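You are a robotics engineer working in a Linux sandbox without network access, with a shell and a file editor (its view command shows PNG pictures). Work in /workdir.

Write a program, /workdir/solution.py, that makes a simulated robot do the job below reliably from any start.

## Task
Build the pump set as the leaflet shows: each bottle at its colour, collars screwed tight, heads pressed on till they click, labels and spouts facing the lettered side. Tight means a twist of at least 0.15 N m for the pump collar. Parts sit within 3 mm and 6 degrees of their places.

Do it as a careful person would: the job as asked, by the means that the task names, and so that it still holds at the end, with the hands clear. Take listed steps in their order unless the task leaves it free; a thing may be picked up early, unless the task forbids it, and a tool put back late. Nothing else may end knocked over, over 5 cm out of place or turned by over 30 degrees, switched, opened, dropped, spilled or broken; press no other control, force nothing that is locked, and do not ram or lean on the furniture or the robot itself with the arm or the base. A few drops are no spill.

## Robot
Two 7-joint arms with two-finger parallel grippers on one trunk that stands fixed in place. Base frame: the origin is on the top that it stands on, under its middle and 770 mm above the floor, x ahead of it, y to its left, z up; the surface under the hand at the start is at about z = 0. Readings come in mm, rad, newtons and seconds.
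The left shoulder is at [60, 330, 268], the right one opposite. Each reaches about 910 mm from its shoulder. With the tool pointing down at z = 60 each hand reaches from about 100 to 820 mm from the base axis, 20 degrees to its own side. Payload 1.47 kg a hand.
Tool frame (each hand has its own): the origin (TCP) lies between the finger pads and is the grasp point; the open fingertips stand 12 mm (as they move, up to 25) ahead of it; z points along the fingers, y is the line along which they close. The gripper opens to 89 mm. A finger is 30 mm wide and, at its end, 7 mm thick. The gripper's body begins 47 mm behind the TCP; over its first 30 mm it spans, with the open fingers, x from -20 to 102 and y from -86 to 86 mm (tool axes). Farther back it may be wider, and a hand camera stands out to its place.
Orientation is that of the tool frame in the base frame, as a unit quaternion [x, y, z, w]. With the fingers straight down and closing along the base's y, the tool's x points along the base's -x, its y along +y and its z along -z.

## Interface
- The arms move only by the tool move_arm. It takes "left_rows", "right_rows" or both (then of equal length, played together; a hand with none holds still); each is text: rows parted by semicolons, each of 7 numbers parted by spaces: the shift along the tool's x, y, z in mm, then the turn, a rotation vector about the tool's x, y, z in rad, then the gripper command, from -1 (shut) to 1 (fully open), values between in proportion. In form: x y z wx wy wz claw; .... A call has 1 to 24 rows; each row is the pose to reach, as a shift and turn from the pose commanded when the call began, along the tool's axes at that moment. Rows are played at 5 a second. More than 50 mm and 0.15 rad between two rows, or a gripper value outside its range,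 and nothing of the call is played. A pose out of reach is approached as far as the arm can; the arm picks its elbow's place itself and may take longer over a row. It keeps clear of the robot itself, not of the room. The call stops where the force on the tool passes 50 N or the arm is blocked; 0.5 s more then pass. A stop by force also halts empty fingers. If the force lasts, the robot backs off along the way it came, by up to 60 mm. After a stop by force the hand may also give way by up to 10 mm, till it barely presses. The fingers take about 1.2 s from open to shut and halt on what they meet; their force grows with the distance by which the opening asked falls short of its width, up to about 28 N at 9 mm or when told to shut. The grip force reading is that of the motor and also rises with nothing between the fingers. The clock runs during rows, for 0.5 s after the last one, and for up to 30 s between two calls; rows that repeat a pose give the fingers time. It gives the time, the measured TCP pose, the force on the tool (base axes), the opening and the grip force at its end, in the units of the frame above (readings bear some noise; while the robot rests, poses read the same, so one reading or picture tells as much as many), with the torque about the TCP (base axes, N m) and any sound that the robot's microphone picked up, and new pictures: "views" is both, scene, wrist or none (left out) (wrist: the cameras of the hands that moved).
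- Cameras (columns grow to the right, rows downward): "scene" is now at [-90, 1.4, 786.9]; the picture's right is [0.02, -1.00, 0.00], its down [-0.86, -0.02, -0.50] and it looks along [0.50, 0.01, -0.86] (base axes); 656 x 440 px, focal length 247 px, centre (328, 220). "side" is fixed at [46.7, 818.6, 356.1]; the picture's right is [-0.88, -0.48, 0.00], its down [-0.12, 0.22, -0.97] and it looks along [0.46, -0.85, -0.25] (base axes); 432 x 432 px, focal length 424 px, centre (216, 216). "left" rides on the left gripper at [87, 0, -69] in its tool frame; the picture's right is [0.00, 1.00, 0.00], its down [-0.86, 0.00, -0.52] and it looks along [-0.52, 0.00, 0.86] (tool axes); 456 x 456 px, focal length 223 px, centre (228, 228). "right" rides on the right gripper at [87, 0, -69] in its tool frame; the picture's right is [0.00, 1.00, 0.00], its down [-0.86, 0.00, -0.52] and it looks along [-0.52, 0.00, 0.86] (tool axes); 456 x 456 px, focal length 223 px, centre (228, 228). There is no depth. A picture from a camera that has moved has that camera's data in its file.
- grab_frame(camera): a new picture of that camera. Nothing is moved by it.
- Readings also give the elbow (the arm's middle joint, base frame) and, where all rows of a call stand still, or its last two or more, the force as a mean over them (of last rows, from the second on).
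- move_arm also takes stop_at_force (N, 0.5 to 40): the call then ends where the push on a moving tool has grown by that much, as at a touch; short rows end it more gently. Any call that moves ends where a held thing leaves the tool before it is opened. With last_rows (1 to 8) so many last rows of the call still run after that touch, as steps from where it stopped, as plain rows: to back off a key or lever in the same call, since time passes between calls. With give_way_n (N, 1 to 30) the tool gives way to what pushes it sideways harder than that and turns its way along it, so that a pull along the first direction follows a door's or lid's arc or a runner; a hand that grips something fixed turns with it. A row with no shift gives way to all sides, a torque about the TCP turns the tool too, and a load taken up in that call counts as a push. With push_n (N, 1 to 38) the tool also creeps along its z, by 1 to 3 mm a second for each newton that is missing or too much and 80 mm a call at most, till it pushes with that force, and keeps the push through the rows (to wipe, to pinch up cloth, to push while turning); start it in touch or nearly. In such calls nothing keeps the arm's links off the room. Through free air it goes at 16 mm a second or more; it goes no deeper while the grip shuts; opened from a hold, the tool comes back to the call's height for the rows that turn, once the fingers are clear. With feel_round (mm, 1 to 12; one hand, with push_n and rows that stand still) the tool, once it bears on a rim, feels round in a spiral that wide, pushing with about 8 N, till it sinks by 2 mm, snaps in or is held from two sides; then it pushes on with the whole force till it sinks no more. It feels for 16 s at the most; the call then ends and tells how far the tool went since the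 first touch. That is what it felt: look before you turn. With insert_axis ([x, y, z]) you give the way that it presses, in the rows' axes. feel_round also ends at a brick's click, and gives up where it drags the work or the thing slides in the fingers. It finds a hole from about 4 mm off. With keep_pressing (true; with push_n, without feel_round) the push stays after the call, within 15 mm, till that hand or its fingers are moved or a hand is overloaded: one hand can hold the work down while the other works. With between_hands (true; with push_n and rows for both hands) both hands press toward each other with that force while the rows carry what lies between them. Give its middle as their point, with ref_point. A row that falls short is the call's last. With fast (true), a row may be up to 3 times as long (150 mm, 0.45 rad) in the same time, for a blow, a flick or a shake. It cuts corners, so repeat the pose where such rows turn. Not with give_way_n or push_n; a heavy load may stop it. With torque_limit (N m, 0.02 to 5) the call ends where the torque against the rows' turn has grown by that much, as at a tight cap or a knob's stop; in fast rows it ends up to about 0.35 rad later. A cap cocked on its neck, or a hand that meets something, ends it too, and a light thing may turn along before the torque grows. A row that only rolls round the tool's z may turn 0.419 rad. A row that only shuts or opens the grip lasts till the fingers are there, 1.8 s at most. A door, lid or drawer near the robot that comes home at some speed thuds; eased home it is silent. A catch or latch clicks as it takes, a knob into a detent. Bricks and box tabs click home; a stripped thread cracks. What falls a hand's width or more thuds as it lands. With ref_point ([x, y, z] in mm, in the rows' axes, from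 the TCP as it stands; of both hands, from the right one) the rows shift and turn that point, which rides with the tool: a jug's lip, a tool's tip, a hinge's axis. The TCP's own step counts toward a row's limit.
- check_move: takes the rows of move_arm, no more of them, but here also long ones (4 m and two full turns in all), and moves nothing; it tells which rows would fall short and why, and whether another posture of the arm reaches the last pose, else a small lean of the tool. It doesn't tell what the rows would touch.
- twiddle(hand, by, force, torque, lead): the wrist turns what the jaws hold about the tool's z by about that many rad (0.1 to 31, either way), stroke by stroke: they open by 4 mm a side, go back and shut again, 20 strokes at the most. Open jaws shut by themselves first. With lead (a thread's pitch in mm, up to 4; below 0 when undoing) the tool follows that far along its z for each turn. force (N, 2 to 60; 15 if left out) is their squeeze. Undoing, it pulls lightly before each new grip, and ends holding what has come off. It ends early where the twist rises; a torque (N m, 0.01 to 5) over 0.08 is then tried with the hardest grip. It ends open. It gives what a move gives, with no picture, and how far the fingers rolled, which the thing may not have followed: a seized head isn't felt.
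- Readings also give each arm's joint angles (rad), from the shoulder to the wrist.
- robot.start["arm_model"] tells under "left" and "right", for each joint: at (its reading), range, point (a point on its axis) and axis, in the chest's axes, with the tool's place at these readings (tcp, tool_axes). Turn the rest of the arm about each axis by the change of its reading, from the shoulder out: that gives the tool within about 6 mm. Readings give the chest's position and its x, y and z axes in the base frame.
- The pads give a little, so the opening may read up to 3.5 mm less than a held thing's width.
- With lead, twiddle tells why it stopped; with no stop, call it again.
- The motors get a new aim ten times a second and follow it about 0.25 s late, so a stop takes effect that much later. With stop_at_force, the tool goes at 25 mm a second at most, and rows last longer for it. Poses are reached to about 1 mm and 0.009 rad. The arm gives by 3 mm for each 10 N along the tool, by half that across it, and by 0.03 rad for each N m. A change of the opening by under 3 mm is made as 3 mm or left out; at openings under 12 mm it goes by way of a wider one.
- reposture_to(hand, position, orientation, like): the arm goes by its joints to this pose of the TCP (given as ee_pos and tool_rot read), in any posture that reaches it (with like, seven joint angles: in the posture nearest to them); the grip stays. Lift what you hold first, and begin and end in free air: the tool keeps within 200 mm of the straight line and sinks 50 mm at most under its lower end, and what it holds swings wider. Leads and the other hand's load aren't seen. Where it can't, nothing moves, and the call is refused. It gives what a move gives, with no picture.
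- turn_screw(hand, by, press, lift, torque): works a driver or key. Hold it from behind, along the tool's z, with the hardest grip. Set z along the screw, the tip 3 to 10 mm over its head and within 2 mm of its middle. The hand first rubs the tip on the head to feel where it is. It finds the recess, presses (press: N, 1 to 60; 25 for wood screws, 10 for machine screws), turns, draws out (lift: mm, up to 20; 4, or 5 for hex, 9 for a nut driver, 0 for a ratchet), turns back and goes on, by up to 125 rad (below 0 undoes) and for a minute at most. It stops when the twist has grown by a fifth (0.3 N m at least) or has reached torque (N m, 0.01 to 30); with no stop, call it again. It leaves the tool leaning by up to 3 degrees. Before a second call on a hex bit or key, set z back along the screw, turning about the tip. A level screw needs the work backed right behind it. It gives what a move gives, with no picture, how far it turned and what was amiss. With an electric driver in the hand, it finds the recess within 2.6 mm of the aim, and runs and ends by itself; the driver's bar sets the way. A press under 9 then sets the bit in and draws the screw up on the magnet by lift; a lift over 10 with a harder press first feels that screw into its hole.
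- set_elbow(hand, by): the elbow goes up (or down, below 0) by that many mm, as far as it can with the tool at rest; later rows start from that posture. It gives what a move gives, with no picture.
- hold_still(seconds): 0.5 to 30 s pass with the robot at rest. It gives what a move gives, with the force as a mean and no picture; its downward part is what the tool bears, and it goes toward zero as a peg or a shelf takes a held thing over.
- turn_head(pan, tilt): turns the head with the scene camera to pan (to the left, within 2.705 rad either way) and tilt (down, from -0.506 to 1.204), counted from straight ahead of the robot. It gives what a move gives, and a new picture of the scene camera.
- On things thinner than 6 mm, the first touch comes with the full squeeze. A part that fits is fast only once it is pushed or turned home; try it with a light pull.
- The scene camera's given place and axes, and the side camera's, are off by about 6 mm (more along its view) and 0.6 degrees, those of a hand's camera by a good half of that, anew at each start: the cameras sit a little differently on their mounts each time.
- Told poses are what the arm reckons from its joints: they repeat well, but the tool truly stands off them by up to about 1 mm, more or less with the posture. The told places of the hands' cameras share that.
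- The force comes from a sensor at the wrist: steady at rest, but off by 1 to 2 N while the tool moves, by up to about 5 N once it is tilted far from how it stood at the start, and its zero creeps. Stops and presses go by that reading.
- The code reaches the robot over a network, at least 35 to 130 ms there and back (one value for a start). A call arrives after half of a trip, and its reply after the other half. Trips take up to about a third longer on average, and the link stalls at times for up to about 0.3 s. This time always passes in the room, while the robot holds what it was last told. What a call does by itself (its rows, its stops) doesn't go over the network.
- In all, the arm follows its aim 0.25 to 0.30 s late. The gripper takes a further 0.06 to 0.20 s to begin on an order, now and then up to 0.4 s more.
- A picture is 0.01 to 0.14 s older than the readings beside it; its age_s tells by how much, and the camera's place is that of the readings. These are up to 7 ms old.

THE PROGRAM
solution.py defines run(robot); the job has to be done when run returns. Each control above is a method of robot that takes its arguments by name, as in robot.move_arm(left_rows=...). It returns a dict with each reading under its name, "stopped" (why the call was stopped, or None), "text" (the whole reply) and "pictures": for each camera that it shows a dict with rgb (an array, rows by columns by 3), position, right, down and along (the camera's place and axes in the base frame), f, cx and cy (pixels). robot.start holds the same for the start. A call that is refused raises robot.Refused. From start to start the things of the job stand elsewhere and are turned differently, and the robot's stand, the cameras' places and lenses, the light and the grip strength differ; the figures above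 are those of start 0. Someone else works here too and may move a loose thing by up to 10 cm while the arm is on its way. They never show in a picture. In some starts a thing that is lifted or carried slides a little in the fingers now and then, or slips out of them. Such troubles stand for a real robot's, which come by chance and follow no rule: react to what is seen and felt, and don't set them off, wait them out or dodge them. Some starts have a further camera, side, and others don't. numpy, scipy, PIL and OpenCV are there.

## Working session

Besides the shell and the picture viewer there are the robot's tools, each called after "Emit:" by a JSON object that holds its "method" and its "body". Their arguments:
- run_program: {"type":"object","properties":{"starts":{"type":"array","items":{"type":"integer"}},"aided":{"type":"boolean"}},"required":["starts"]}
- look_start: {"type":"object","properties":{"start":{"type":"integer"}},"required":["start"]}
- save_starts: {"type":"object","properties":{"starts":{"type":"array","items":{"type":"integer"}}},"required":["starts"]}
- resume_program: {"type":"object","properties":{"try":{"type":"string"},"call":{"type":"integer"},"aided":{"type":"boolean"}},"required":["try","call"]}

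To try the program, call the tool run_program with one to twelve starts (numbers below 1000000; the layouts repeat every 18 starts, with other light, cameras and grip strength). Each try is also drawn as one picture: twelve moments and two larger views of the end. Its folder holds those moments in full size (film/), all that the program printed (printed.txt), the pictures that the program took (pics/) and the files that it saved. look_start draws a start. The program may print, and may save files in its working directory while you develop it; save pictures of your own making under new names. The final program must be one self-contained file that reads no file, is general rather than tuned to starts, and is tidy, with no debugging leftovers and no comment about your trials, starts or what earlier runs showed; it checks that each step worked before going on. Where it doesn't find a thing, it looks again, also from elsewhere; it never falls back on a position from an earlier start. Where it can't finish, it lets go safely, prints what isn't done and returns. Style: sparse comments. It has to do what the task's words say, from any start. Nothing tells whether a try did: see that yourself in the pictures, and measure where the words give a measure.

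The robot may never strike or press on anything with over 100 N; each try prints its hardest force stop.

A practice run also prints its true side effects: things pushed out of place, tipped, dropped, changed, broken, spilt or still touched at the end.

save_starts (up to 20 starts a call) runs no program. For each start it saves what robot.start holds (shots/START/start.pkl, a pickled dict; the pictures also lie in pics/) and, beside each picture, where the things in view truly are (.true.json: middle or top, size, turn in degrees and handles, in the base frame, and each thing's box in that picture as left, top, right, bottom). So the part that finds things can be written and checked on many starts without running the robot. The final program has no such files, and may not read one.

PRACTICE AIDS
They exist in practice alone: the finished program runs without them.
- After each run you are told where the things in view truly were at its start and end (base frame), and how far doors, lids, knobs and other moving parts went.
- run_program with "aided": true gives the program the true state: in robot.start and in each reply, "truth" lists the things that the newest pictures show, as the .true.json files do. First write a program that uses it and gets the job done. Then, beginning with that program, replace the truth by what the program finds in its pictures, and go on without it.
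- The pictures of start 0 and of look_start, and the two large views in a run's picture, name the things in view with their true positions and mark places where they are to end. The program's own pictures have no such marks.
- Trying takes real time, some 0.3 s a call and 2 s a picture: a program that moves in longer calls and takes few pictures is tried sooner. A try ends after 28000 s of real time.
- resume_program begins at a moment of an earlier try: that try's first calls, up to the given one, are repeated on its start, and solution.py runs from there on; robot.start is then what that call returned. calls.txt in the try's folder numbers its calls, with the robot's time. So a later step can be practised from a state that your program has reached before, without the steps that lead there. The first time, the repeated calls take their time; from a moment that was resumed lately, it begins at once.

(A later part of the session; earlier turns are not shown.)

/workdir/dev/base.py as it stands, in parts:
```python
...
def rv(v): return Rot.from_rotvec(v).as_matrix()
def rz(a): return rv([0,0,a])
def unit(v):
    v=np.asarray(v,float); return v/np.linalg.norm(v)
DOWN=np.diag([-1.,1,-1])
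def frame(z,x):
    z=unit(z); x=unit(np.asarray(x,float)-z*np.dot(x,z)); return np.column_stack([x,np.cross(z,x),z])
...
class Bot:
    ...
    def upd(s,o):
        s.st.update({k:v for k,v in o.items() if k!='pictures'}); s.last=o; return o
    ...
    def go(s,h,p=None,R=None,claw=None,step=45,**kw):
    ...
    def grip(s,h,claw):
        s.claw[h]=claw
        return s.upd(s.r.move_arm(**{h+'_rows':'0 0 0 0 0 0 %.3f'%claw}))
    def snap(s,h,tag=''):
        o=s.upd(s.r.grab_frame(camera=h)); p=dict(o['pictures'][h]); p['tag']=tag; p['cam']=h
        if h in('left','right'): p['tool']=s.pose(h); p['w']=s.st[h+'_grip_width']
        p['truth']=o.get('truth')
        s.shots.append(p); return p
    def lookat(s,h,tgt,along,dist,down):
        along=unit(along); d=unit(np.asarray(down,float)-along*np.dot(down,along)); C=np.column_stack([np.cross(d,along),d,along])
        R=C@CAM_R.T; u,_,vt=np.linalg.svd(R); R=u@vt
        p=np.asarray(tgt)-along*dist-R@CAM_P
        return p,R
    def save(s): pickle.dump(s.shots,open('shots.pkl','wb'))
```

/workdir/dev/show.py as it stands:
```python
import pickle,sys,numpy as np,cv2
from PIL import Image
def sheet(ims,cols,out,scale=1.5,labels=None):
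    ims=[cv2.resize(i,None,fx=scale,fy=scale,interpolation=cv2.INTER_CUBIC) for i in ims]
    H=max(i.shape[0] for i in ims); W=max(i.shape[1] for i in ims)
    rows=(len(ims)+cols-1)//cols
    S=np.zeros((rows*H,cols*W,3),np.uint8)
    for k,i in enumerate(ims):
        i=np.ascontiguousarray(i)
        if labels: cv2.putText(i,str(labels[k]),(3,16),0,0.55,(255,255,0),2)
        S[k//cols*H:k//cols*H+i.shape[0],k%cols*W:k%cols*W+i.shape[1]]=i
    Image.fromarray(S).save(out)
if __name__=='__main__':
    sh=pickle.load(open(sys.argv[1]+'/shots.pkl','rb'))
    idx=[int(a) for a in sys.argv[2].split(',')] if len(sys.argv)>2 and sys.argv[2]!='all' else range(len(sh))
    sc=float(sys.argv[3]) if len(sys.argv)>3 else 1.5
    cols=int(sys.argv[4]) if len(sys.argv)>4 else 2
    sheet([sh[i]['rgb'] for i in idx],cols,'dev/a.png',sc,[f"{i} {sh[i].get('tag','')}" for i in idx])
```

View /workdir/dev/b.png

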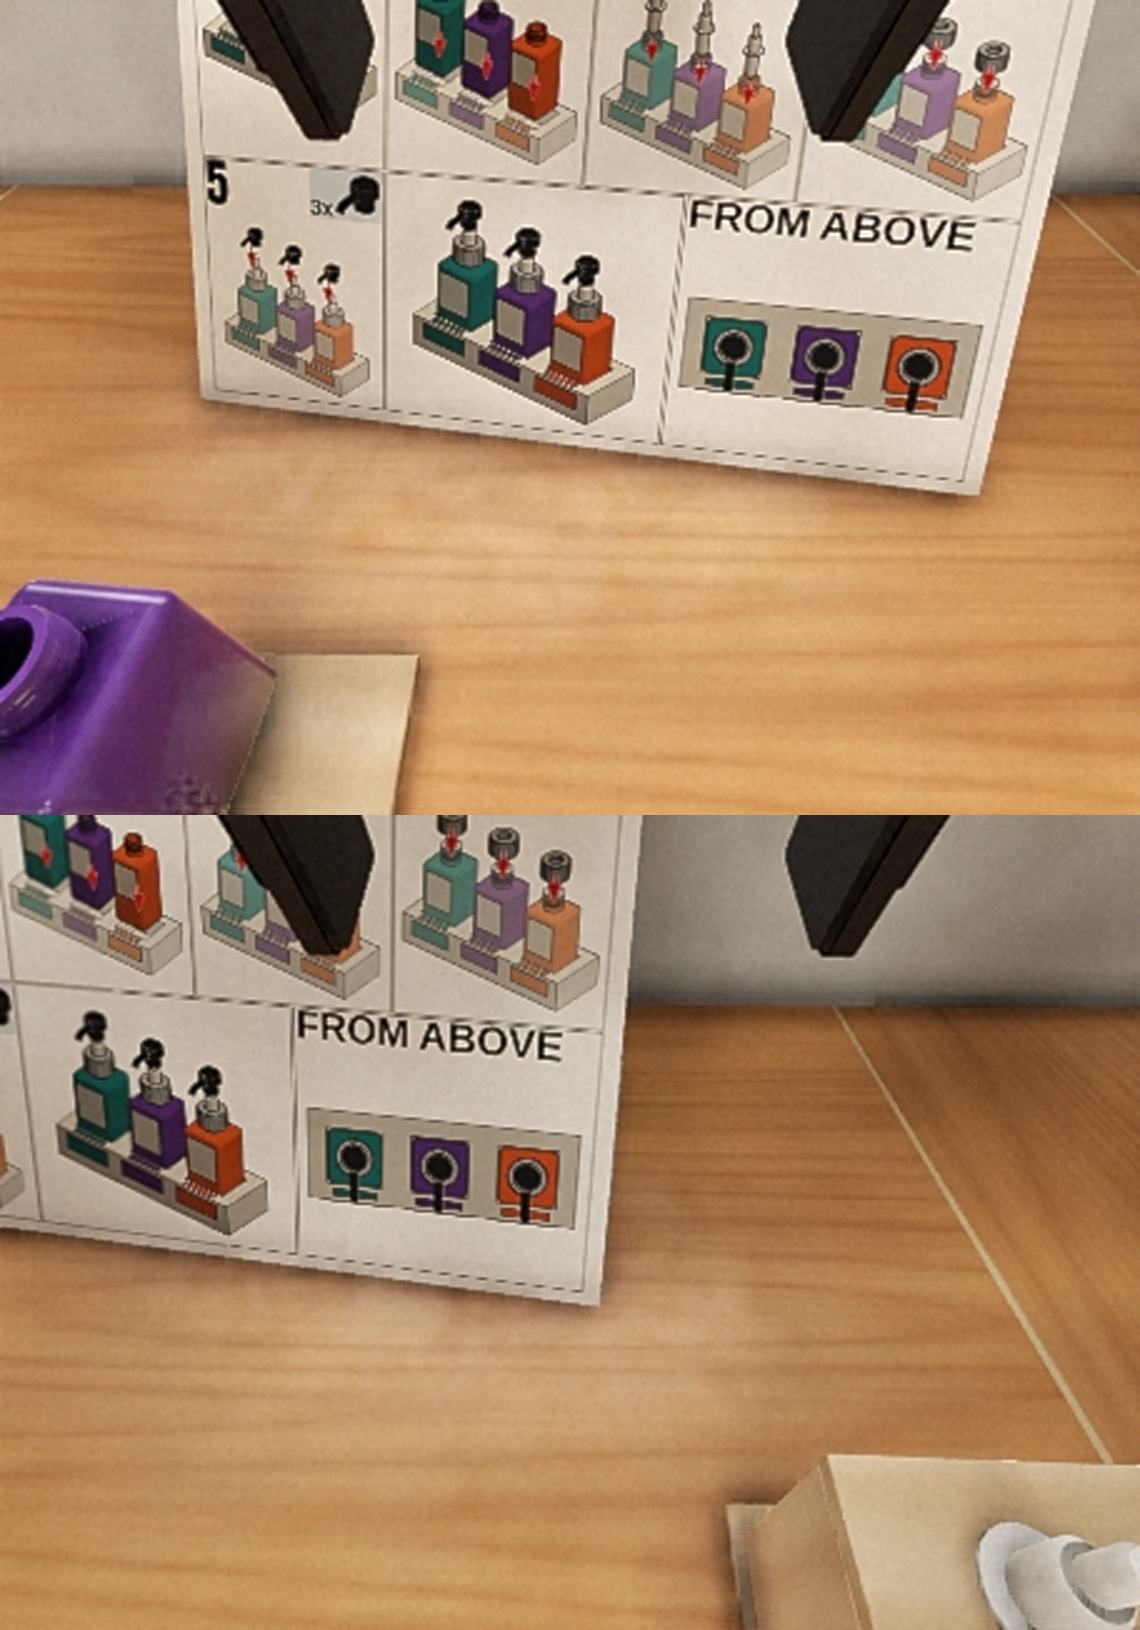

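View /workdir/dev/a.png

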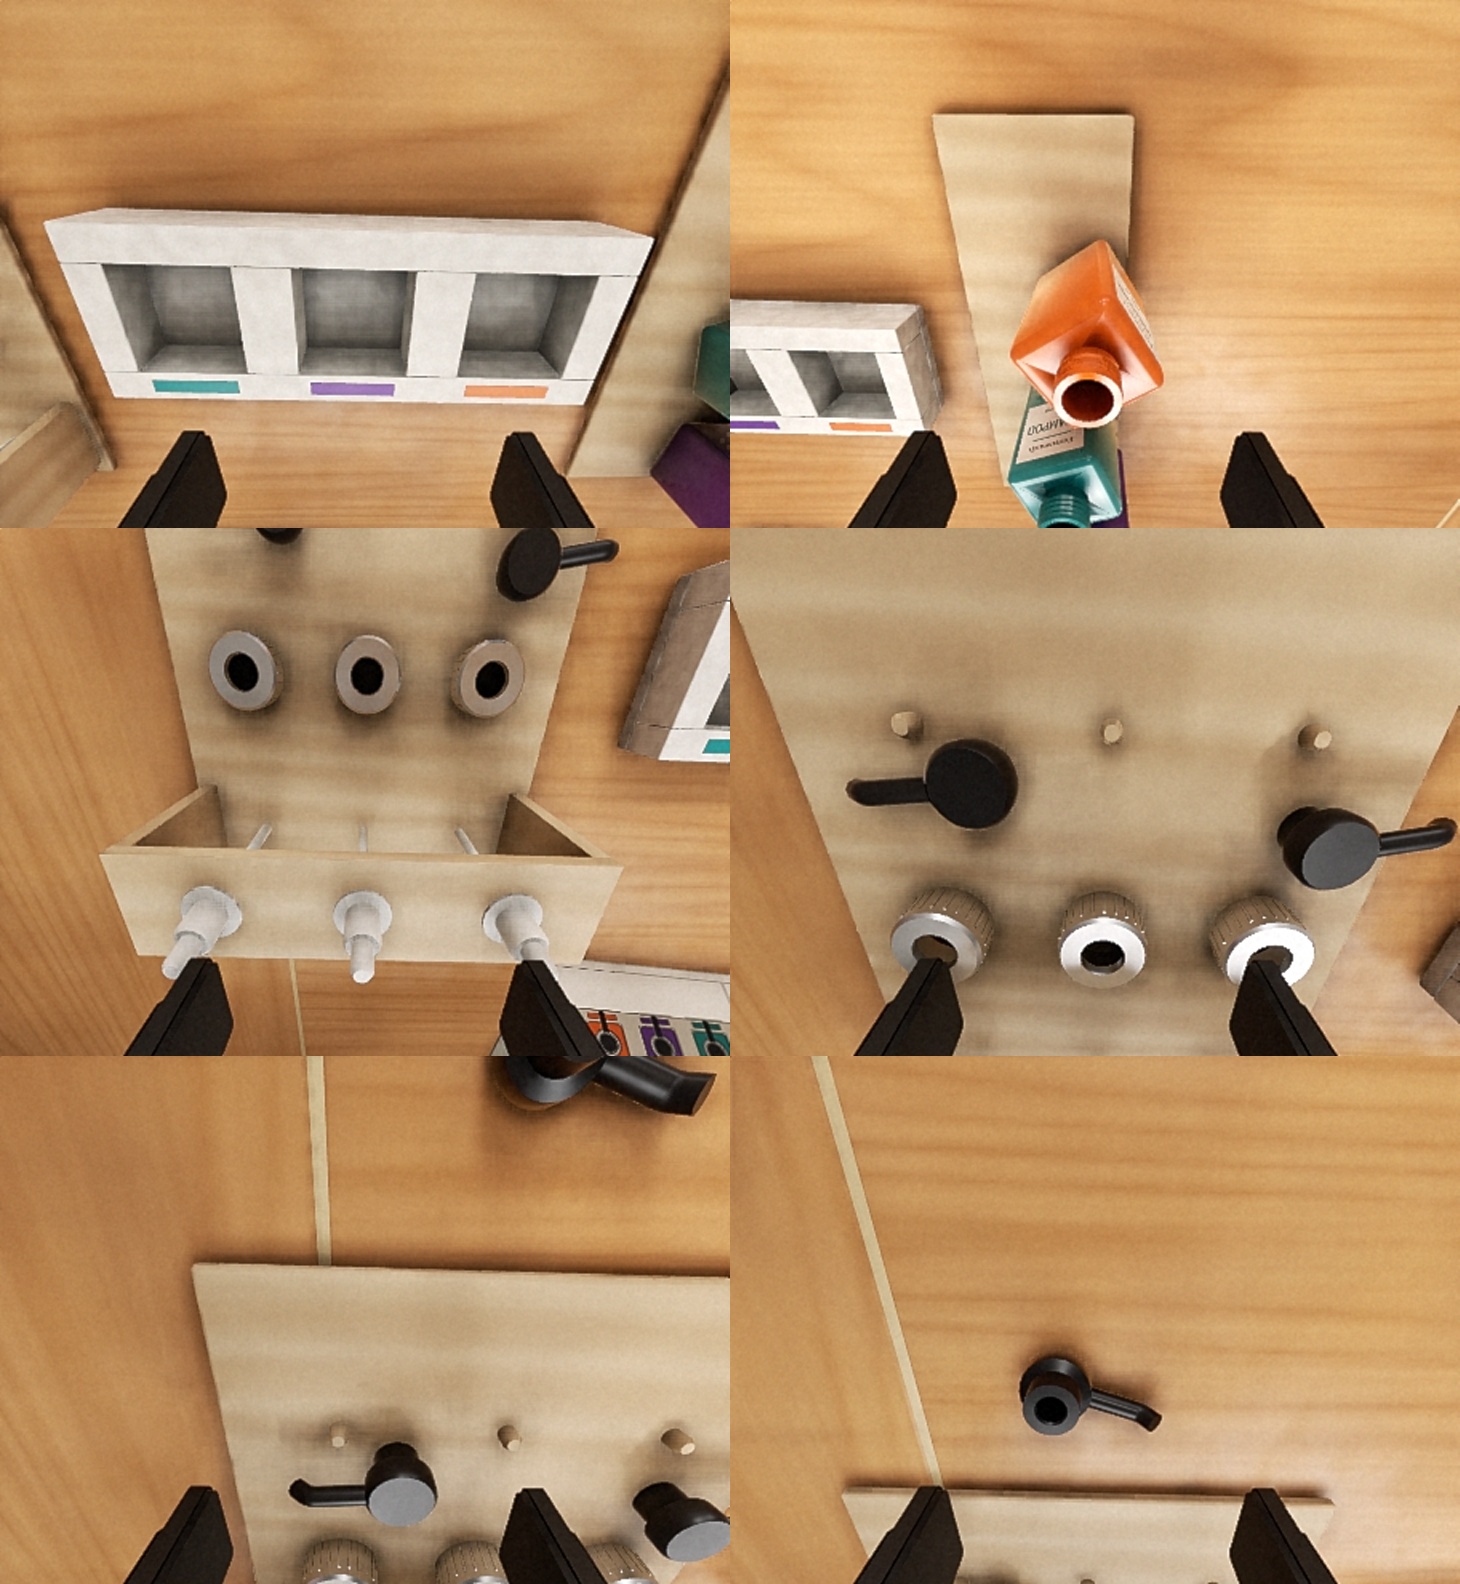

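```bash
cd /workdir; python3 - <<'E'
import pickle,numpy as np
for s in range(18):
    st=pickle.load(open(f'shots/{s}/start.pkl','rb'))
    print(s,st['left_joint angles'],st['left_elbow'],'|',st['right_joint angles'],st['right_elbow'])
import sys; sys.path.insert(0,'dev')
from base import *
# zero-pose model
for s in (0,1,5):
  st=pickle.load(open(f'shots/{s}/start.pkl','rb'))
  for h in ('left','right'):
    m=st['arm_model'][h]; P=np.array(m['point']); A=np.array(m['axis']); T=np.array(m['tcp']); X=np.array(m['tool_axes']).T
    for i in range(7):
        R=rv(-unit(A[i])*m['at'][i]); c=P[i].copy()
        P[i+1:]=(P[i+1:]-c)@R.T+c; A[i+1:]=A[i+1:]@R.T; T=R@(T-c)+c; X=R@X
    if s==0: print(h,P.round(1).tolist(),A.round(2).tolist())
    print(T.round(1),X.round(3).tolist())
E
cat > dev/e2.py <<'E'
def cl(w): return w/89*2-1
def run(robot):
    b=Bot(robot)
    b.go('left',[250,100,300],DOWN)
    for w in (89,70,48,34,20,10,0):
        b.go('left',[240,100,40],DOWN,claw=cl(w)); b.grip('left',cl(w))
        if w in(89,48,20,0): b.snap('left','w%d'%w)
        o=b.go('left',[240,100,0],DOWN,stop_at_force=3,step=2)
        print(w,o['left_grip_width'],o['left_ee_pos'],o['left_wrist_force'],o['stopped'])
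    b.go('left',[250,100,300],DOWN)
    b.grip('left',1)
    # pump
    Rr=rz(-np.pi/2)@DOWN
    b.go('right',[463,-194,250],DOWN,claw=cl(35))
    b.go('right',[463,-194,170],DOWN); b.go('right',[463,-194,141],DOWN)
    o=b.grip('right',-1); print(o['text']); b.snap('right','pump held')
    b.go('right',[463,-194,280],DOWN); b.snap('right','pump up')
    b.go('right',[330,-100,300],DOWN)
    Rl=frame([0,-1,0],[0,0,1])
    b.go('left',[300,200,300],DOWN)
    print(robot.reposture_to(hand='left',position=[330,100,200],orientation=Rot.from_matrix(Rl).as_quat().tolist())['text'])
    b.upd(robot.hold_still(seconds=.5))
    b.go('left',[330,-20,190],Rl); b.snap('left','pump side')
    b.go('right',[330,-100,300],rz(.9)@DOWN); b.snap('left','pump side')
    b.go('left',[330,-60,170],Rl); b.snap('left','pump side')
    b.go('left',[330,100,200],Rl)
    b.save()
E
cat dev/base.py dev/e2.py > solution.py
```

```text
0 [0.833, -0.257, -0.162, 1.902, -0.042, 1.494, -2.461] [50.0, 353.9, 565.0] | [-1.606, -0.707, 0.436, 2.183, 0.278, 1.614, 1.888] [86.9, -176.8, 522.1]
1 [1.059, -0.368, -0.375, 2.019, -0.133, 1.468, -2.421] [46.8, 391.9, 559.0] | [1.368, -0.623, -0.805, 2.176, -0.438, 1.44, -2.414] [67.9, -475.9, 527.1]
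2 [0.937, -0.4, -0.291, 2.077, -0.113, 1.45, -2.463] [31.9, 394.1, 557.1] | [1.389, -0.565, -0.843, 2.203, -0.422, 1.36, -2.416] [74.9, -463.0, 534.0]
3 [0.693, -0.216, -0.021, 2.082, -0.007, 1.276, -2.466] [51.9, 337.9, 565.0] | [-0.988, -0.565, 0.696, 2.225, 0.36, 1.381, 2.7] [21.1, -209.0, 537.0]
4 [0.745, -0.307, 0.075, 1.946, 0.023, 1.503, -2.325] [29.0, 353.1, 562.9] | [1.285, -0.73, -0.717, 2.157, -0.454, 1.576, -2.436] [46.0, -499.1, 513.0]
5 [0.635, -0.197, 0.044, 1.937, 0.01, 1.4, -2.466] [54.2, 332.1, 566.0] | [1.244, -0.923, -0.674, 2.227, -0.525, 1.695, -2.416] [23.9, -538.0, 478.1]
6 [0.483, 0.145, 0.213, 1.744, -0.033, 1.258, -2.435] [137.1, 277.1, 551.1] | [-1.175, -0.255, 0.709, 1.894, 0.168, 1.443, 2.639] [78.0, -283.9, 561.9]
7 [1.363, -0.279, -0.819, 2.103, -0.215, 1.239, -2.506] [88.0, 382.9, 559.9] | [1.583, -0.925, -1.004, 2.218, -0.738, 1.553, -2.293] [107.1, -545.9, 466.9]
8 [0.836, -0.262, -0.164, 1.979, -0.044, 1.421, -2.457] [49.1, 355.0, 563.8] | [1.335, -0.661, -0.766, 2.159, -0.442, 1.501, -2.424] [59.9, -484.2, 522.0]
9 [0.693, -0.276, 0.136, 1.916, 0.038, 1.499, -2.323] [32.8, 343.9, 564.1] | [-0.979, -0.681, 0.63, 2.211, 0.382, 1.513, 2.655] [1.1, -187.1, 521.9]
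10 [1.049, -0.37, -0.382, 2.169, -0.14, 1.319, -2.417] [47.0, 392.0, 559.0] | [1.094, -0.56, -0.431, 2.136, -0.223, 1.524, -2.409] [27.0, -441.9, 541.8]
11 [0.834, -0.257, -0.162, 2.063, -0.042, 1.333, -2.454] [50.0, 353.9, 564.9] | [1.07, -0.593, -0.426, 2.203, -0.234, 1.492, -2.414] [18.9, -449.1, 538.0]
12 [1.031, -0.349, -0.367, 2.176, -0.127, 1.295, -2.421] [48.0, 385.9, 560.0] | [1.408, -0.557, -0.831, 2.129, -0.407, 1.424, -2.416] [77.9, -459.0, 535.9]
13 [0.616, -0.511, -0.311, 2.328, -0.155, 1.306, -2.758] [-11.8, 401.1, 548.2] | [1.431, -0.456, -0.853, 2.094, -0.346, 1.37, -2.438] [85.1, -433.0, 546.0]
14 [0.463, 0.14, 0.236, 1.527, -0.033, 1.477, -2.442] [136.0, 278.1, 550.9] | [-1.133, -0.293, 0.766, 2.028, 0.208, 1.332, 2.705] [71.9, -271.2, 559.1]
15 [0.831, -0.255, -0.157, 1.965, -0.04, 1.428, -2.456] [49.9, 353.2, 565.2] | [1.292, -0.716, -0.723, 2.149, -0.449, 1.571, -2.436] [48.9, -496.1, 515.0]
16 [1.079, -0.579, -0.436, 2.22, -0.234, 1.459, -2.407] [22.9, 446.8, 538.9] | [1.033, -0.454, -0.374, 2.103, -0.162, 1.468, -2.431] [32.8, -413.0, 552.9]
17 [0.688, -0.272, -0.253, 2.115, -0.07, 1.29, -2.677] [45.0, 359.1, 563.9] | [1.091, -0.548, -0.435, 2.176, -0.223, 1.473, -2.407] [28.0, -438.8, 542.9]
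left [[60.0, 330.0, 0.0], [60.0, 330.0, 0.0], [59.9, 330.0, 293.1], [112.5, 330.0, 293.1], [35.0, 330.0, 635.6], [35.0, 330.0, 635.6], [-41.0, 330.0, 732.5]] [[0.0, 0.0, -1.0], [-0.0, 1.0, 0.0], [-0.0, -0.0, -1.0], [0.0, 1.0, 0.0], [0.0, 0.0, -1.0], [0.0, 1.0, 0.0], [0.0, 0.0, -1.0]]
[-40.9 330.  882.3] [[-1.0, -0.0, -0.0], [0.0, -1.0, -0.0], [-0.0, -0.0, 1.0]]
right [[60.0, -330.0, 0.0], [60.0, -330.0, 0.0], [60.1, -330.0, 293.0], [112.5, -330.0, 293.1], [35.1, -330.0, 635.6], [35.1, -330.0, 635.6], [-40.9, -330.0, 732.7]] [[0.0, 0.0, 1.0], [0.0, 1.0, 0.0], [0.0, -0.0, 1.0], [0.0, 1.0, -0.0], [0.0, 0.0, 1.0], [0.0, 1.0, -0.0], [0.0, 0.0, 1.0]]
[ -40.9 -329.9  882.5] [[-1.0, -0.0, 0.0], [0.0, -1.0, 0.0], [0.0, 0.0, 1.0]]
[-41.2 330.1 882.4] [[-1.0, 0.0, -0.0], [-0.0, -1.0, 0.0], [-0.0, 0.0, 1.0]]
[ -41.  -330.   882.3] [[-1.0, -0.0, 0.0], [0.0, -1.0, 0.0], [0.0, 0.0, 1.0]]
[-41.  330.  882.4] [[-1.0, 0.0, -0.0], [-0.0, -1.0, 0.0], [-0.0, 0.0, 1.0]]
[ -41.1 -330.   882.3] [[-1.0, 0.0, -0.0], [-0.0, -1.0, -0.0], [-0.0, -0.0, 1.0]]
```

Emit:
{"method": "run_program", "body": {"starts": [1], "aided": true}}

```text
start 1: the program ran to its end; ended at 59 s after 46 calls; force stops 0; side effects: pump engine is still touched; picture: runs/004_start1/film.png
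truly, at the start (base frame, mm): pump caddy middle [378.0, 75.0, 20.0], turned 88.0 degrees; teal pump bottle middle [406.0, 288.0, 64.0], turned -70.0 degrees; dip tube pump middle [465.0, -132.0, 81.0], turned -91.0 degrees; purple pump bottle middle [482.0, 300.0, 64.0], turned 176.0 degrees; dip tube pump middle [463.0, -194.0, 81.0], turned -91.0 degrees; orange pump bottle middle [329.0, 300.0, 64.0], turned -148.0 degrees; dip tube pump middle [462.0, -256.0, 81.0], turned -91.0 degrees; pump collar middle [380.0, -131.0, 18.0], turned -91.0 degrees; pump head middle [334.0, -108.0, 19.0], turned -171.0 degrees; pump collar middle [378.0, -193.0, 18.0], turned -91.0 degrees; pump head middle [202.0, -188.0, 11.0], turned -18.0 degrees; pump collar middle [377.0, -255.0, 18.0], turned -91.0 degrees; pump head middle [317.0, -245.0, 19.0], turned 5.0 degrees; pump parts rack middle [373.0, -192.0, 56.0], turned -91.0 degrees; bottle board middle [375.0, 272.0, 4.0], turned -90.0 degrees; hair roller middle [350.0, -554.0, 133.0], turned 180.0 degrees
truly, at the end (base frame, mm): pump caddy middle [378.0, 75.0, 20.0], turned 88.0 degrees; teal pump bottle middle [406.0, 288.0, 64.0], turned -70.0 degrees; dip tube pump middle [465.0, -132.0, 81.0], turned -91.0 degrees; purple pump bottle middle [482.0, 300.0, 64.0], turned 176.0 degrees; dip tube pump middle [331.0, -99.0, 240.0], turned -40.0 degrees; orange pump bottle middle [329.0, 300.0, 64.0], turned -148.0 degrees; dip tube pump middle [462.0, -256.0, 81.0], turned -91.0 degrees; pump collar middle [380.0, -131.0, 18.0], turned -91.0 degrees; pump head middle [334.0, -108.0, 19.0], turned -171.0 degrees; pump collar middle [378.0, -193.0, 18.0], turned -91.0 degrees; pump head middle [202.0, -188.0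, 11.0], turned -18.0 degrees; pump collar middle [377.0, -255.0, 18.0], turned -91.0 degrees; pump head middle [317.0, -245.0, 19.0], turned 5.0 degrees; bottle board middle [375.0, 272.0, 4.0], turned -90.0 degrees; pump parts rack middle [373.0, -192.0, 56.0], turned -91.0 degrees; leaflet middle [700.0, 153.0, 133.0], turned -97.0 degrees
line, as far along as the tool got
go left [240. 100.   0.] -> [240.4 100.2  25.1] stopped in row 10 (left hand): the force on the tool changed by as much as was asked; the commanded pose now lies on the row's line, as far along as the tool got
10 10.0 [240.4, 100.2, 25.1] [0.0, -0.1, 0.9] stopped in row 10 (left hand): the force on the tool changed by as much as was asked; the commanded pose now lies on the row's line, as far along as the tool got
go left [240. 100.   0.] -> [239.8 100.3  24.2] stopped in row 10 (left hand): the force on the tool changed by as much as was asked; the commanded pose now lies on the row's line, as far along as the tool got
0 0.0 [239.8, 100.3, 24.2] [0.3, 0.1, 0.0] stopped in row 10 (left hand): the force on the tool changed by as much as was asked; the commanded pose now lies on the row's line, as far along as the tool got
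t: 45.1
left_ee_pos: [250.1, 97.9, 299.8]
left_tool_rot: [0.0, 1.0, 0.002, 0.001]
left_wrist_force: [0.0, -0.1, -0.1]
left_mean force: [-0.06, -0.06, -0.06]
left_moment: [0.02, 0.01, 0.0]
left_grip_width: 88.3
left_gripper_force: 0.0
left_joint angles: [1.061, -0.625, -0.131, 2.384, -0.082, 1.381, -2.173]
left_elbow: [3.1, 445.8, 536.0]
right_ee_pos: [462.1, -193.8, 141.2]
right_tool_rot: [-0.001, 1.0, -0.001, 0.0]
right_wrist_force: [-0.3, -0.1, 0.0]
right_mean force: [-0.13, -0.1, -0.04]
right_moment: [0.01, -0.05, 0.0]
right_grip_width: 14.3
right_gripper_force: 25.8
right_joint angles: [1.74, -0.164, -1.395, 2.337, -0.218, 0.846, -2.649]
right_elbow: [118.0, -360.1, 559.2]
right joints allow a turn about the tool's z of: [5.76, -1.047]
chest position: [-0.0, -0.1, 268.0]
chest axes: [[1.0, 0.0, 0.0], [0.0, 1.0, 0.0], [0.0, 0.0, 1.0]]
head pan, tilt: [0.105, 1.047]
t: 51.7
left_ee_pos: [330.3, 99.8, 199.8]
left_tool_rot: [-0.499, 0.501, -0.499, -0.501]
left_wrist_force: [-0.5, 1.1, -0.1]
left_moment: [-0.02, 0.0, 0.08]
left_grip_width: 88.3
left_gripper_force: 0.1
left_joint angles: [1.461, -0.754, -1.548, 2.82, 1.171, 0.908, -2.63]
left_elbow: [89.8, 534.0, 481.9]
right_ee_pos: [330.6, -100.3, 299.9]
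right_tool_rot: [0.001, 1.0, 0.0, 0.002]
right_wrist_force: [0.1, -0.5, -0.2]
right_moment: [0.08, 0.01, -0.01]
right_grip_width: 14.3
right_gripper_force: 26.0
right_joint angles: [1.506, -0.552, -0.632, 2.234, -0.323, 1.375, -2.126]
right_elbow: [82.9, -448.9, 539.9]
chest position: [-0.0, -0.1, 268.0]
chest axes: [[1.0, 0.0001, 0.0], [-0.0001, 1.0, 0.0], [0.0, 0.0, 1.0]]
head pan, tilt: [0.105, 1.047]
```

```bash
cd /workdir; grep -E '^[0-9]+ ' runs/004_start1/printed.txt | cut -c1-70; python3 dev/show.py runs/004_start1 all 1.0 3; python3 - <<'E'
import sys; sys.path.insert(0,'/workdir/dev')
from show import *
sh=pickle.load(open('/workdir/runs/004_start1/shots.pkl','rb'))
sheet([sh[i]['rgb'][:400,128:328] for i in (6,7,8)],3,'/workdir/dev/b.png',2.5)
E
```

```text
89 88.8 [240.4, 99.3, 12.1] [0.1, -0.1, 0.7] stopped in row 17 (left h
70 69.9 [239.8, 100.2, 18.8] [0.3, 0.2, 0.9] stopped in row 13 (left h
48 48.1 [239.6, 99.6, 23.1] [0.2, -0.3, 0.2] stopped in row 10 (left h
34 34.0 [240.5, 99.8, 25.0] [0.1, 0.1, 0.7] stopped in row 10 (left ha
20 20.0 [239.4, 99.7, 25.3] [0.1, -0.3, 0.9] stopped in row 9 (left ha
10 10.0 [240.4, 100.2, 25.1] [0.0, -0.1, 0.9] stopped in row 10 (left 
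0 0.0 [239.8, 100.3, 24.2] [0.3, 0.1, 0.0] stopped in row 10 (left han
```

View /workdir/dev/a.png

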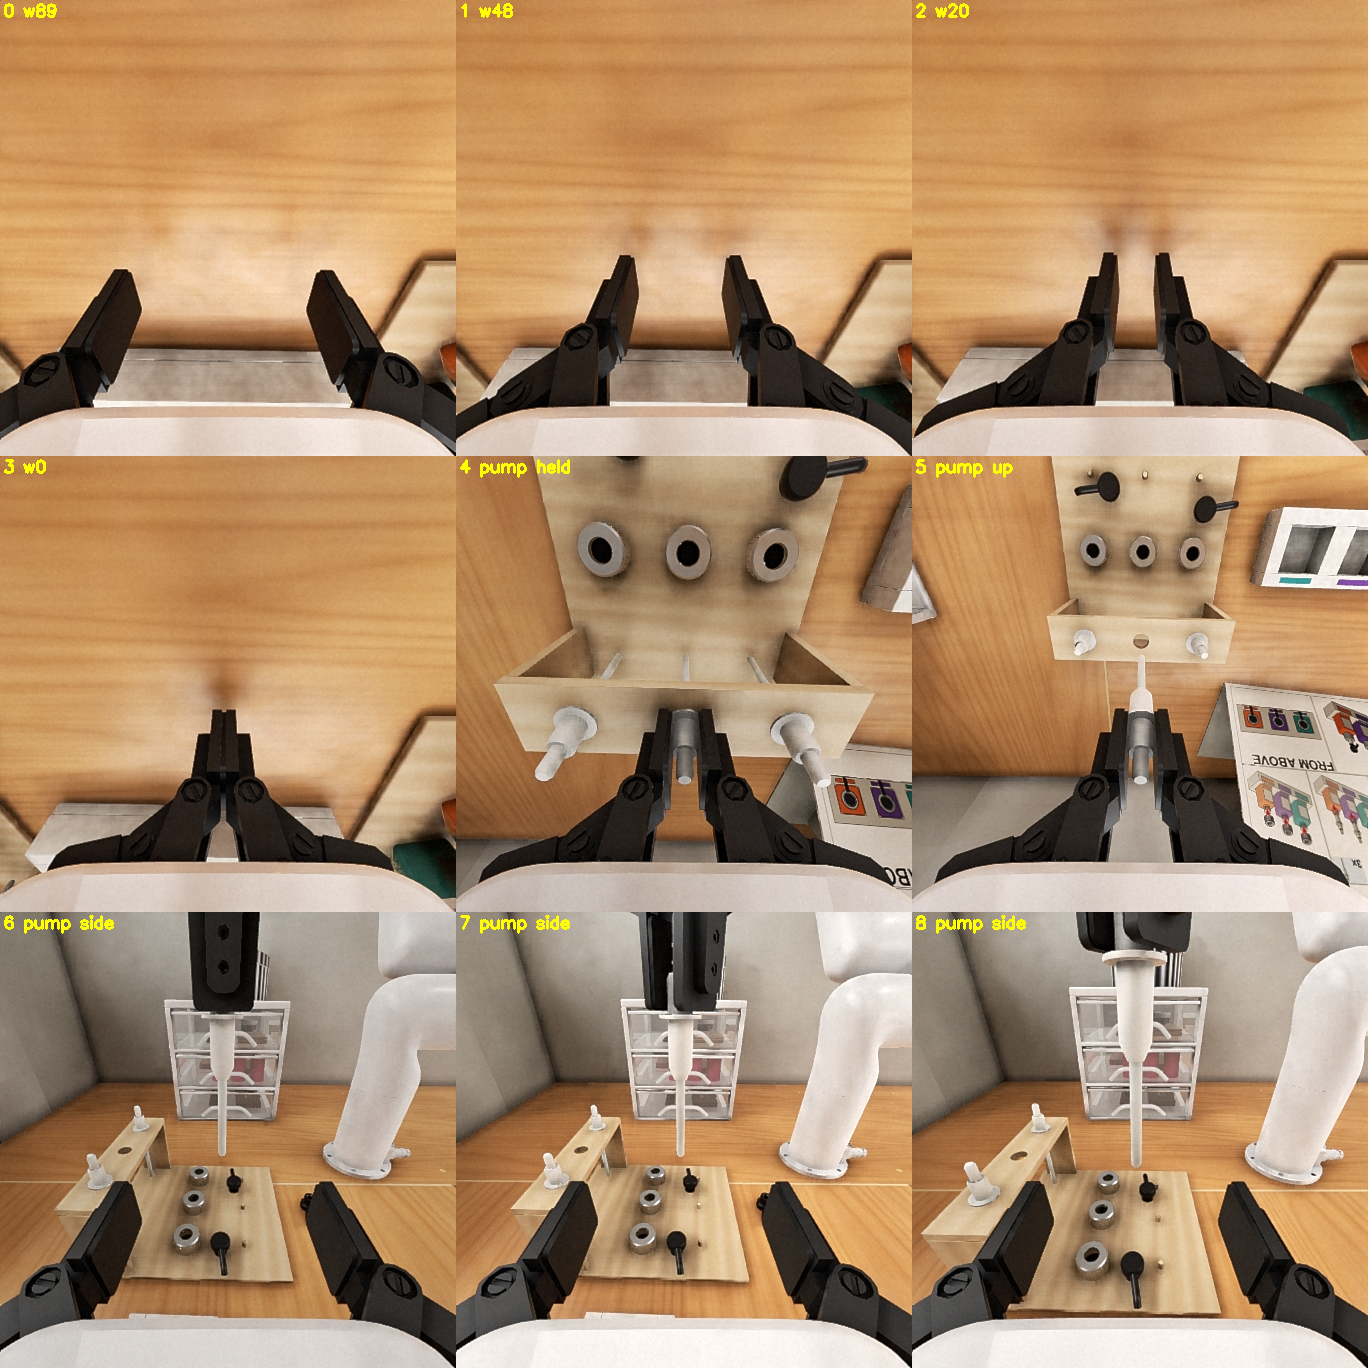

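```bash
cd /workdir; cat > dev/e3.py <<'E'
def cl(w): return w/89*2-1
def run(robot):
    b=Bot(robot)
    def rep(h,p,R,like=None):
        kw={'like':like} if like else {}
        b.upd(robot.reposture_to(hand=h,position=list(map(float,p)),orientation=Rot.from_matrix(R).as_quat().tolist(),**kw))
    def side(tgt,d,tag):
        p,R=b.lookat('left',tgt,[0,-1,0],d,[0,0,-1]); b.go('left',p,R); b.snap('left',tag)
    for yaw,z,x,y in ((0,150,400,75),(0,90,400,75),(1.2,150,378,100),(2.4,150,360,75),(3.6,150,378,50),(4.6,130,378,50)):
        b.go('left',[x,y,z],rz(yaw)@DOWN if yaw<=3 else rz(yaw)@DOWN); b.snap('left','caddy')
    b.go('left',[378,50,250]); b.go('left',[378,50,250],rz(2.4)@DOWN); b.go('left',[300,200,300],DOWN)
    Rl=frame([0,-1,0],[0,0,1])
    b.go('right',[330,-150,250],DOWN)
    p,R=b.lookat('left',[330,-150,290],[0,-1,0],300,[0,0,-1]); rep('left',p,R,[1.461,-0.754,-1.548,2.82,1.171,0.908,-2.63])
    b.snap('left','grip')
    b.go('right',[330,-150,250],rz(np.pi/2)@DOWN); b.snap('left','grip')
    b.grip('right',cl(25)); b.snap('left','grip')
    b.go('right',[330,-150,250],DOWN,claw=cl(48))
    b.go('right',[378,-193,80],DOWN);b.go('right',[378,-193,43],DOWN); o=b.grip('right',-1); print('collar',o['right_grip_width']); b.snap('right','collar held')
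    b.go('right',[378,-193,150],DOWN); b.go('right',[330,-100,300],rz(np.pi/2)@DOWN)
    side([330,-100,272],200,'collar')
    side([330,-100,262],125,'collar')
    b.go('right',[330,-120,300],rv([.9,0,0])@rz(np.pi/2)@DOWN); b.snap('left','collar under')
    b.go('right',[330,-150,300],DOWN)
    side([330,-100,272],250,'x')
    b.go('right',[378,-193,150],DOWN);b.go('right',[378,-193,43.5],DOWN); b.grip('right',cl(45)); b.go('right',[378,-193,120],DOWN)
    Rh=rz(np.radians(95))@DOWN
    b.go('right',[315.8,-231.5,120],Rh);b.go('right',[315.8,-231.5,60],Rh); b.go('right',[315.8,-231.5,50],Rh); b.snap('right','head'); o=b.grip('right',-1); print('head',o['right_grip_width']); b.snap('right','head held')
    b.go('right',[315.8,-231.5,150],Rh);b.go('right',[330,-100,300],DOWN)
    side([330,-100,270],125,'head')
    b.go('right',[330,-100,300],rz(np.pi/2)@DOWN);b.snap('left','head')
    b.go('right',[330,-120,300],rv([.9,0,0])@rz(np.pi/2)@DOWN); b.snap('left','head under')
    b.save()
E
cat dev/base.py dev/e3.py > solution.py
```

```text
(no output)
```

Emit:
{"method": "run_program", "body": {"starts": [1], "aided": true}}

```text
start 1: the program crashed; ended at 23 s after 17 calls; force stops 0; side effects: none; picture: runs/005_start1/film.png
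truly, at the start (base frame, mm): pump caddy middle [378.0, 75.0, 20.0], turned 88.0 degrees; teal pump bottle middle [406.0, 288.0, 64.0], turned -70.0 degrees; dip tube pump middle [465.0, -132.0, 81.0], turned -91.0 degrees; purple pump bottle middle [482.0, 300.0, 64.0], turned 176.0 degrees; dip tube pump middle [463.0, -194.0, 81.0], turned -91.0 degrees; orange pump bottle middle [329.0, 300.0, 64.0], turned -148.0 degrees; dip tube pump middle [462.0, -256.0, 81.0], turned -91.0 degrees; pump collar middle [380.0, -131.0, 18.0], turned -91.0 degrees; pump head middle [334.0, -108.0, 19.0], turned -171.0 degrees; pump collar middle [378.0, -193.0, 18.0], turned -91.0 degrees; pump head middle [202.0, -188.0, 11.0], turned -18.0 degrees; pump collar middle [377.0, -255.0, 18.0], turned -91.0 degrees; pump head middle [317.0, -245.0, 19.0], turned 5.0 degrees; pump parts rack middle [373.0, -192.0, 56.0], turned -91.0 degrees; bottle board middle [375.0, 272.0, 4.0], turned -90.0 degrees; hair roller middle [350.0, -554.0, 133.0], turned 180.0 degrees
truly, at the end (base frame, mm): pump caddy middle [378.0, 75.0, 20.0], turned 88.0 degrees; teal pump bottle middle [406.0, 288.0, 64.0], turned -70.0 degrees; dip tube pump middle [465.0, -132.0, 81.0], turned -91.0 degrees; purple pump bottle middle [482.0, 300.0, 64.0], turned 176.0 degrees; dip tube pump middle [463.0, -194.0, 81.0], turned -91.0 degrees; orange pump bottle middle [329.0, 300.0, 64.0], turned -148.0 degrees; dip tube pump middle [462.0, -256.0, 81.0], turned -91.0 degrees; pump collar middle [380.0, -131.0, 18.0], turned -91.0 degrees; pump head middle [334.0, -108.0, 19.0], turned -171.0 degrees; pump collar middle [378.0, -193.0, 18.0], turned -91.0 degrees; pump head middle [202.0, -188.0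, 11.0], turned -18.0 degrees; pump collar middle [377.0, -255.0, 18.0], turned -91.0 degrees; pump head middle [317.0, -245.0, 19.0], turned 5.0 degrees; pump parts rack middle [373.0, -192.0, 56.0], turned -91.0 degrees; bottle board middle [375.0, 272.0, 4.0], turned -90.0 degrees; hair roller middle [350.0, -554.0, 133.0], turned 180.0 degrees
Traceback (most recent call last):
  File "solution.py", line 60, in run
    p,R=b.lookat('left',[330,-150,290],[0,-1,0],300,[0,0,-1]); rep('left',p,R,[1.461,-0.754,-1.548,2.82,1.171,0.908,-2.63])
                                                               ~~~^^^^^^^^^^^^^^^^^^^^^^^^^^^^^^^^^^^^^^^^^^^^^^^^^^^^^^^^^
  File "solution.py", line 52, in rep
    b.upd(robot.reposture_to(hand=h,position=list(map(float,p)),orientation=Rot.from_matrix(R).as_quat().tolist(),**kw))
          ~~~~~~~~~~~~~~~~~~^^^^^^^^^^^^^^^^^^^^^^^^^^^^^^^^^^^^^^^^^^^^^^^^^^^^^^^^^^^^^^^^^^^^^^^^^^^^^^^^^^^^^^^^^^^
Refused: it found no way there; nothing moved
```

```bash
cd /workdir; d=$(ls -d runs/* | tail -1); python3 dev/show.py $d 6,7,8,9,10,11,12,15,16,17,18,4 0.9 4
```

```text
Traceback (most recent call last):
  File "/workdir/dev/show.py", line 14, in <module>
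    sh=pickle.load(open(sys.argv[1]+'/shots.pkl','rb'))
                   ~~~~^^^^^^^^^^^^^^^^^^^^^^^^^^^^^^^
FileNotFoundError: [Errno 2] No such file or directory: 'runs/005_start1/shots.pkl'
```

View /workdir/dev/a.png

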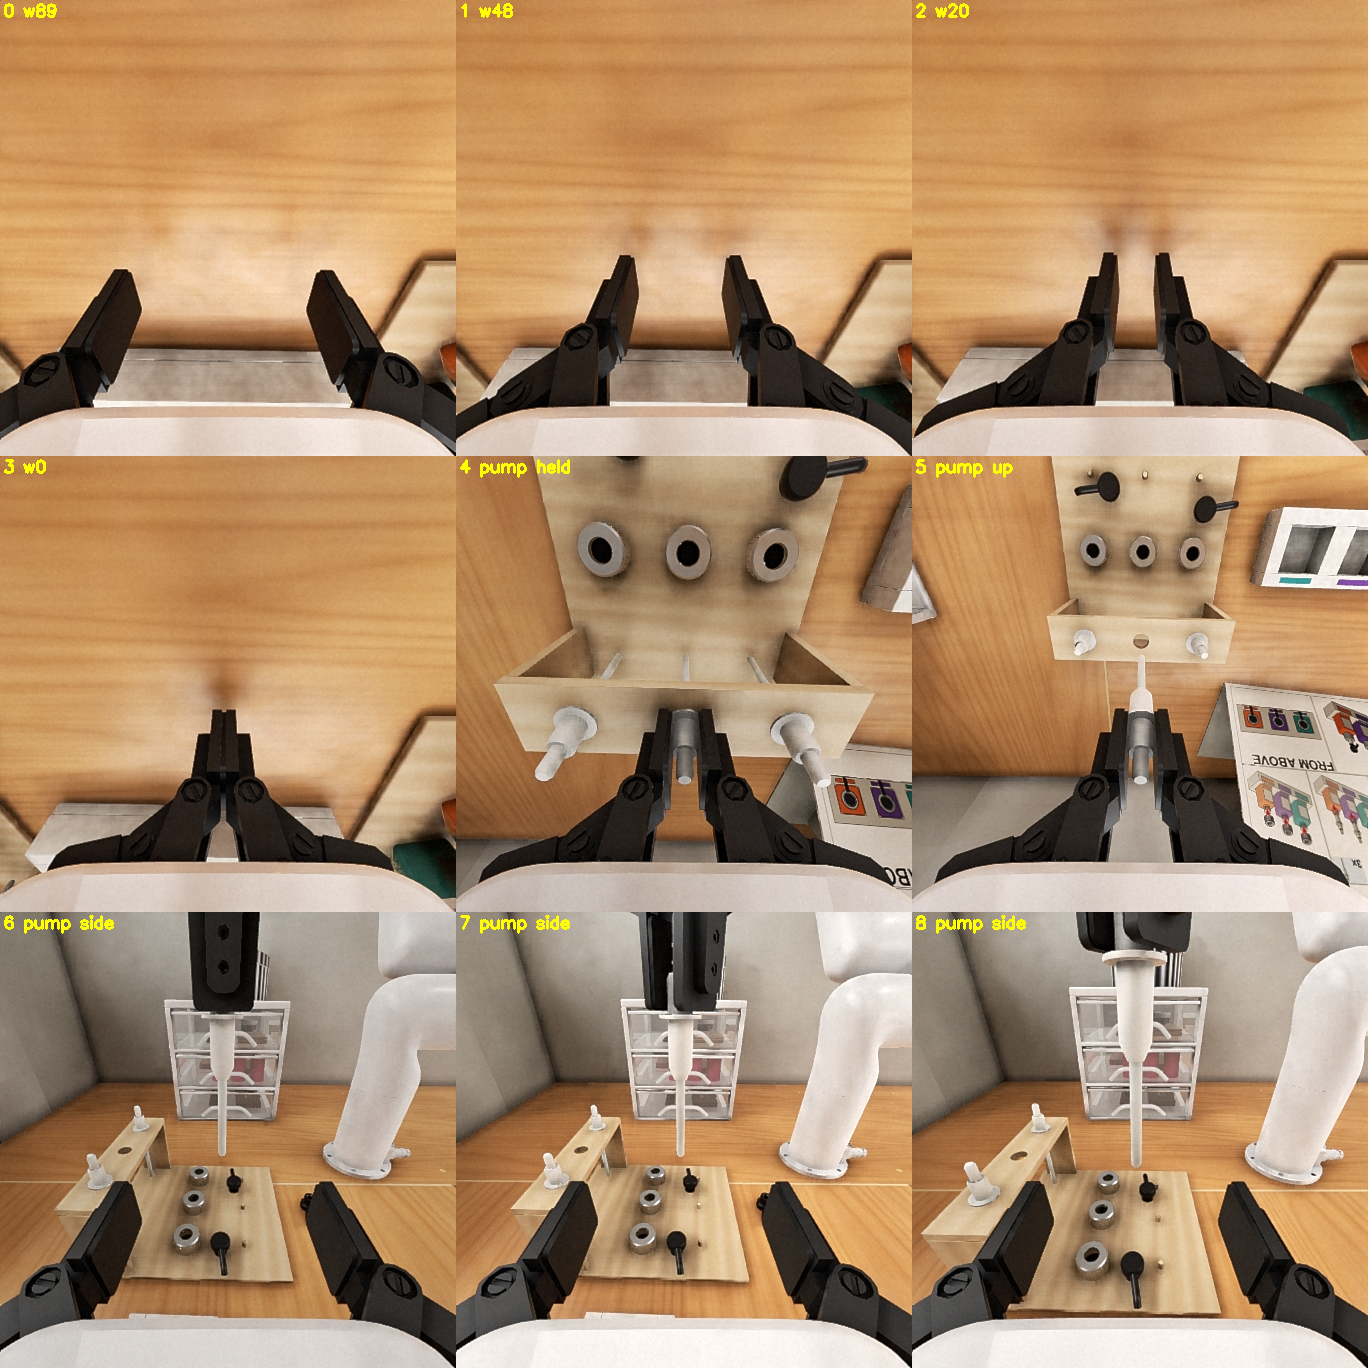

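```bash
cd /workdir; python3 - <<'E'
s=open('dev/e3.py').read()
s=s.replace("p,R=b.lookat('left',tgt,[0,-1,0],d,[0,0,-1]); b.go('left',p,R); b.snap('left',tag)","b.go('left',np.array(tgt)+[0,d-69,-87],Rl); b.snap('left',tag)")
s=s.replace("p,R=b.lookat('left',[330,-150,290],[0,-1,0],300,[0,0,-1]); rep('left',p,R,[1.461,-0.754,-1.548,2.82,1.171,0.908,-2.63])","rep('left',[330,100,280],Rl)")
s=s.replace("side([330,-100,262],125,'collar')","side([330,-100,270],115,'collar')").replace("side([330,-100,270],125,'head')","side([330,-100,272],115,'head')")
s=s.replace("rv([.9,0,0])","rv([.7,0,0])")
open('dev/e3.py','w').write(s)
b=open('dev/base.py').read()
b=b.replace("s.shots.append(p); return p","s.shots.append(p); s.save(); return p")
open('dev/base.py','w').write(b)
E
cat dev/base.py dev/e3.py > solution.py
```

```text
(no output)
```

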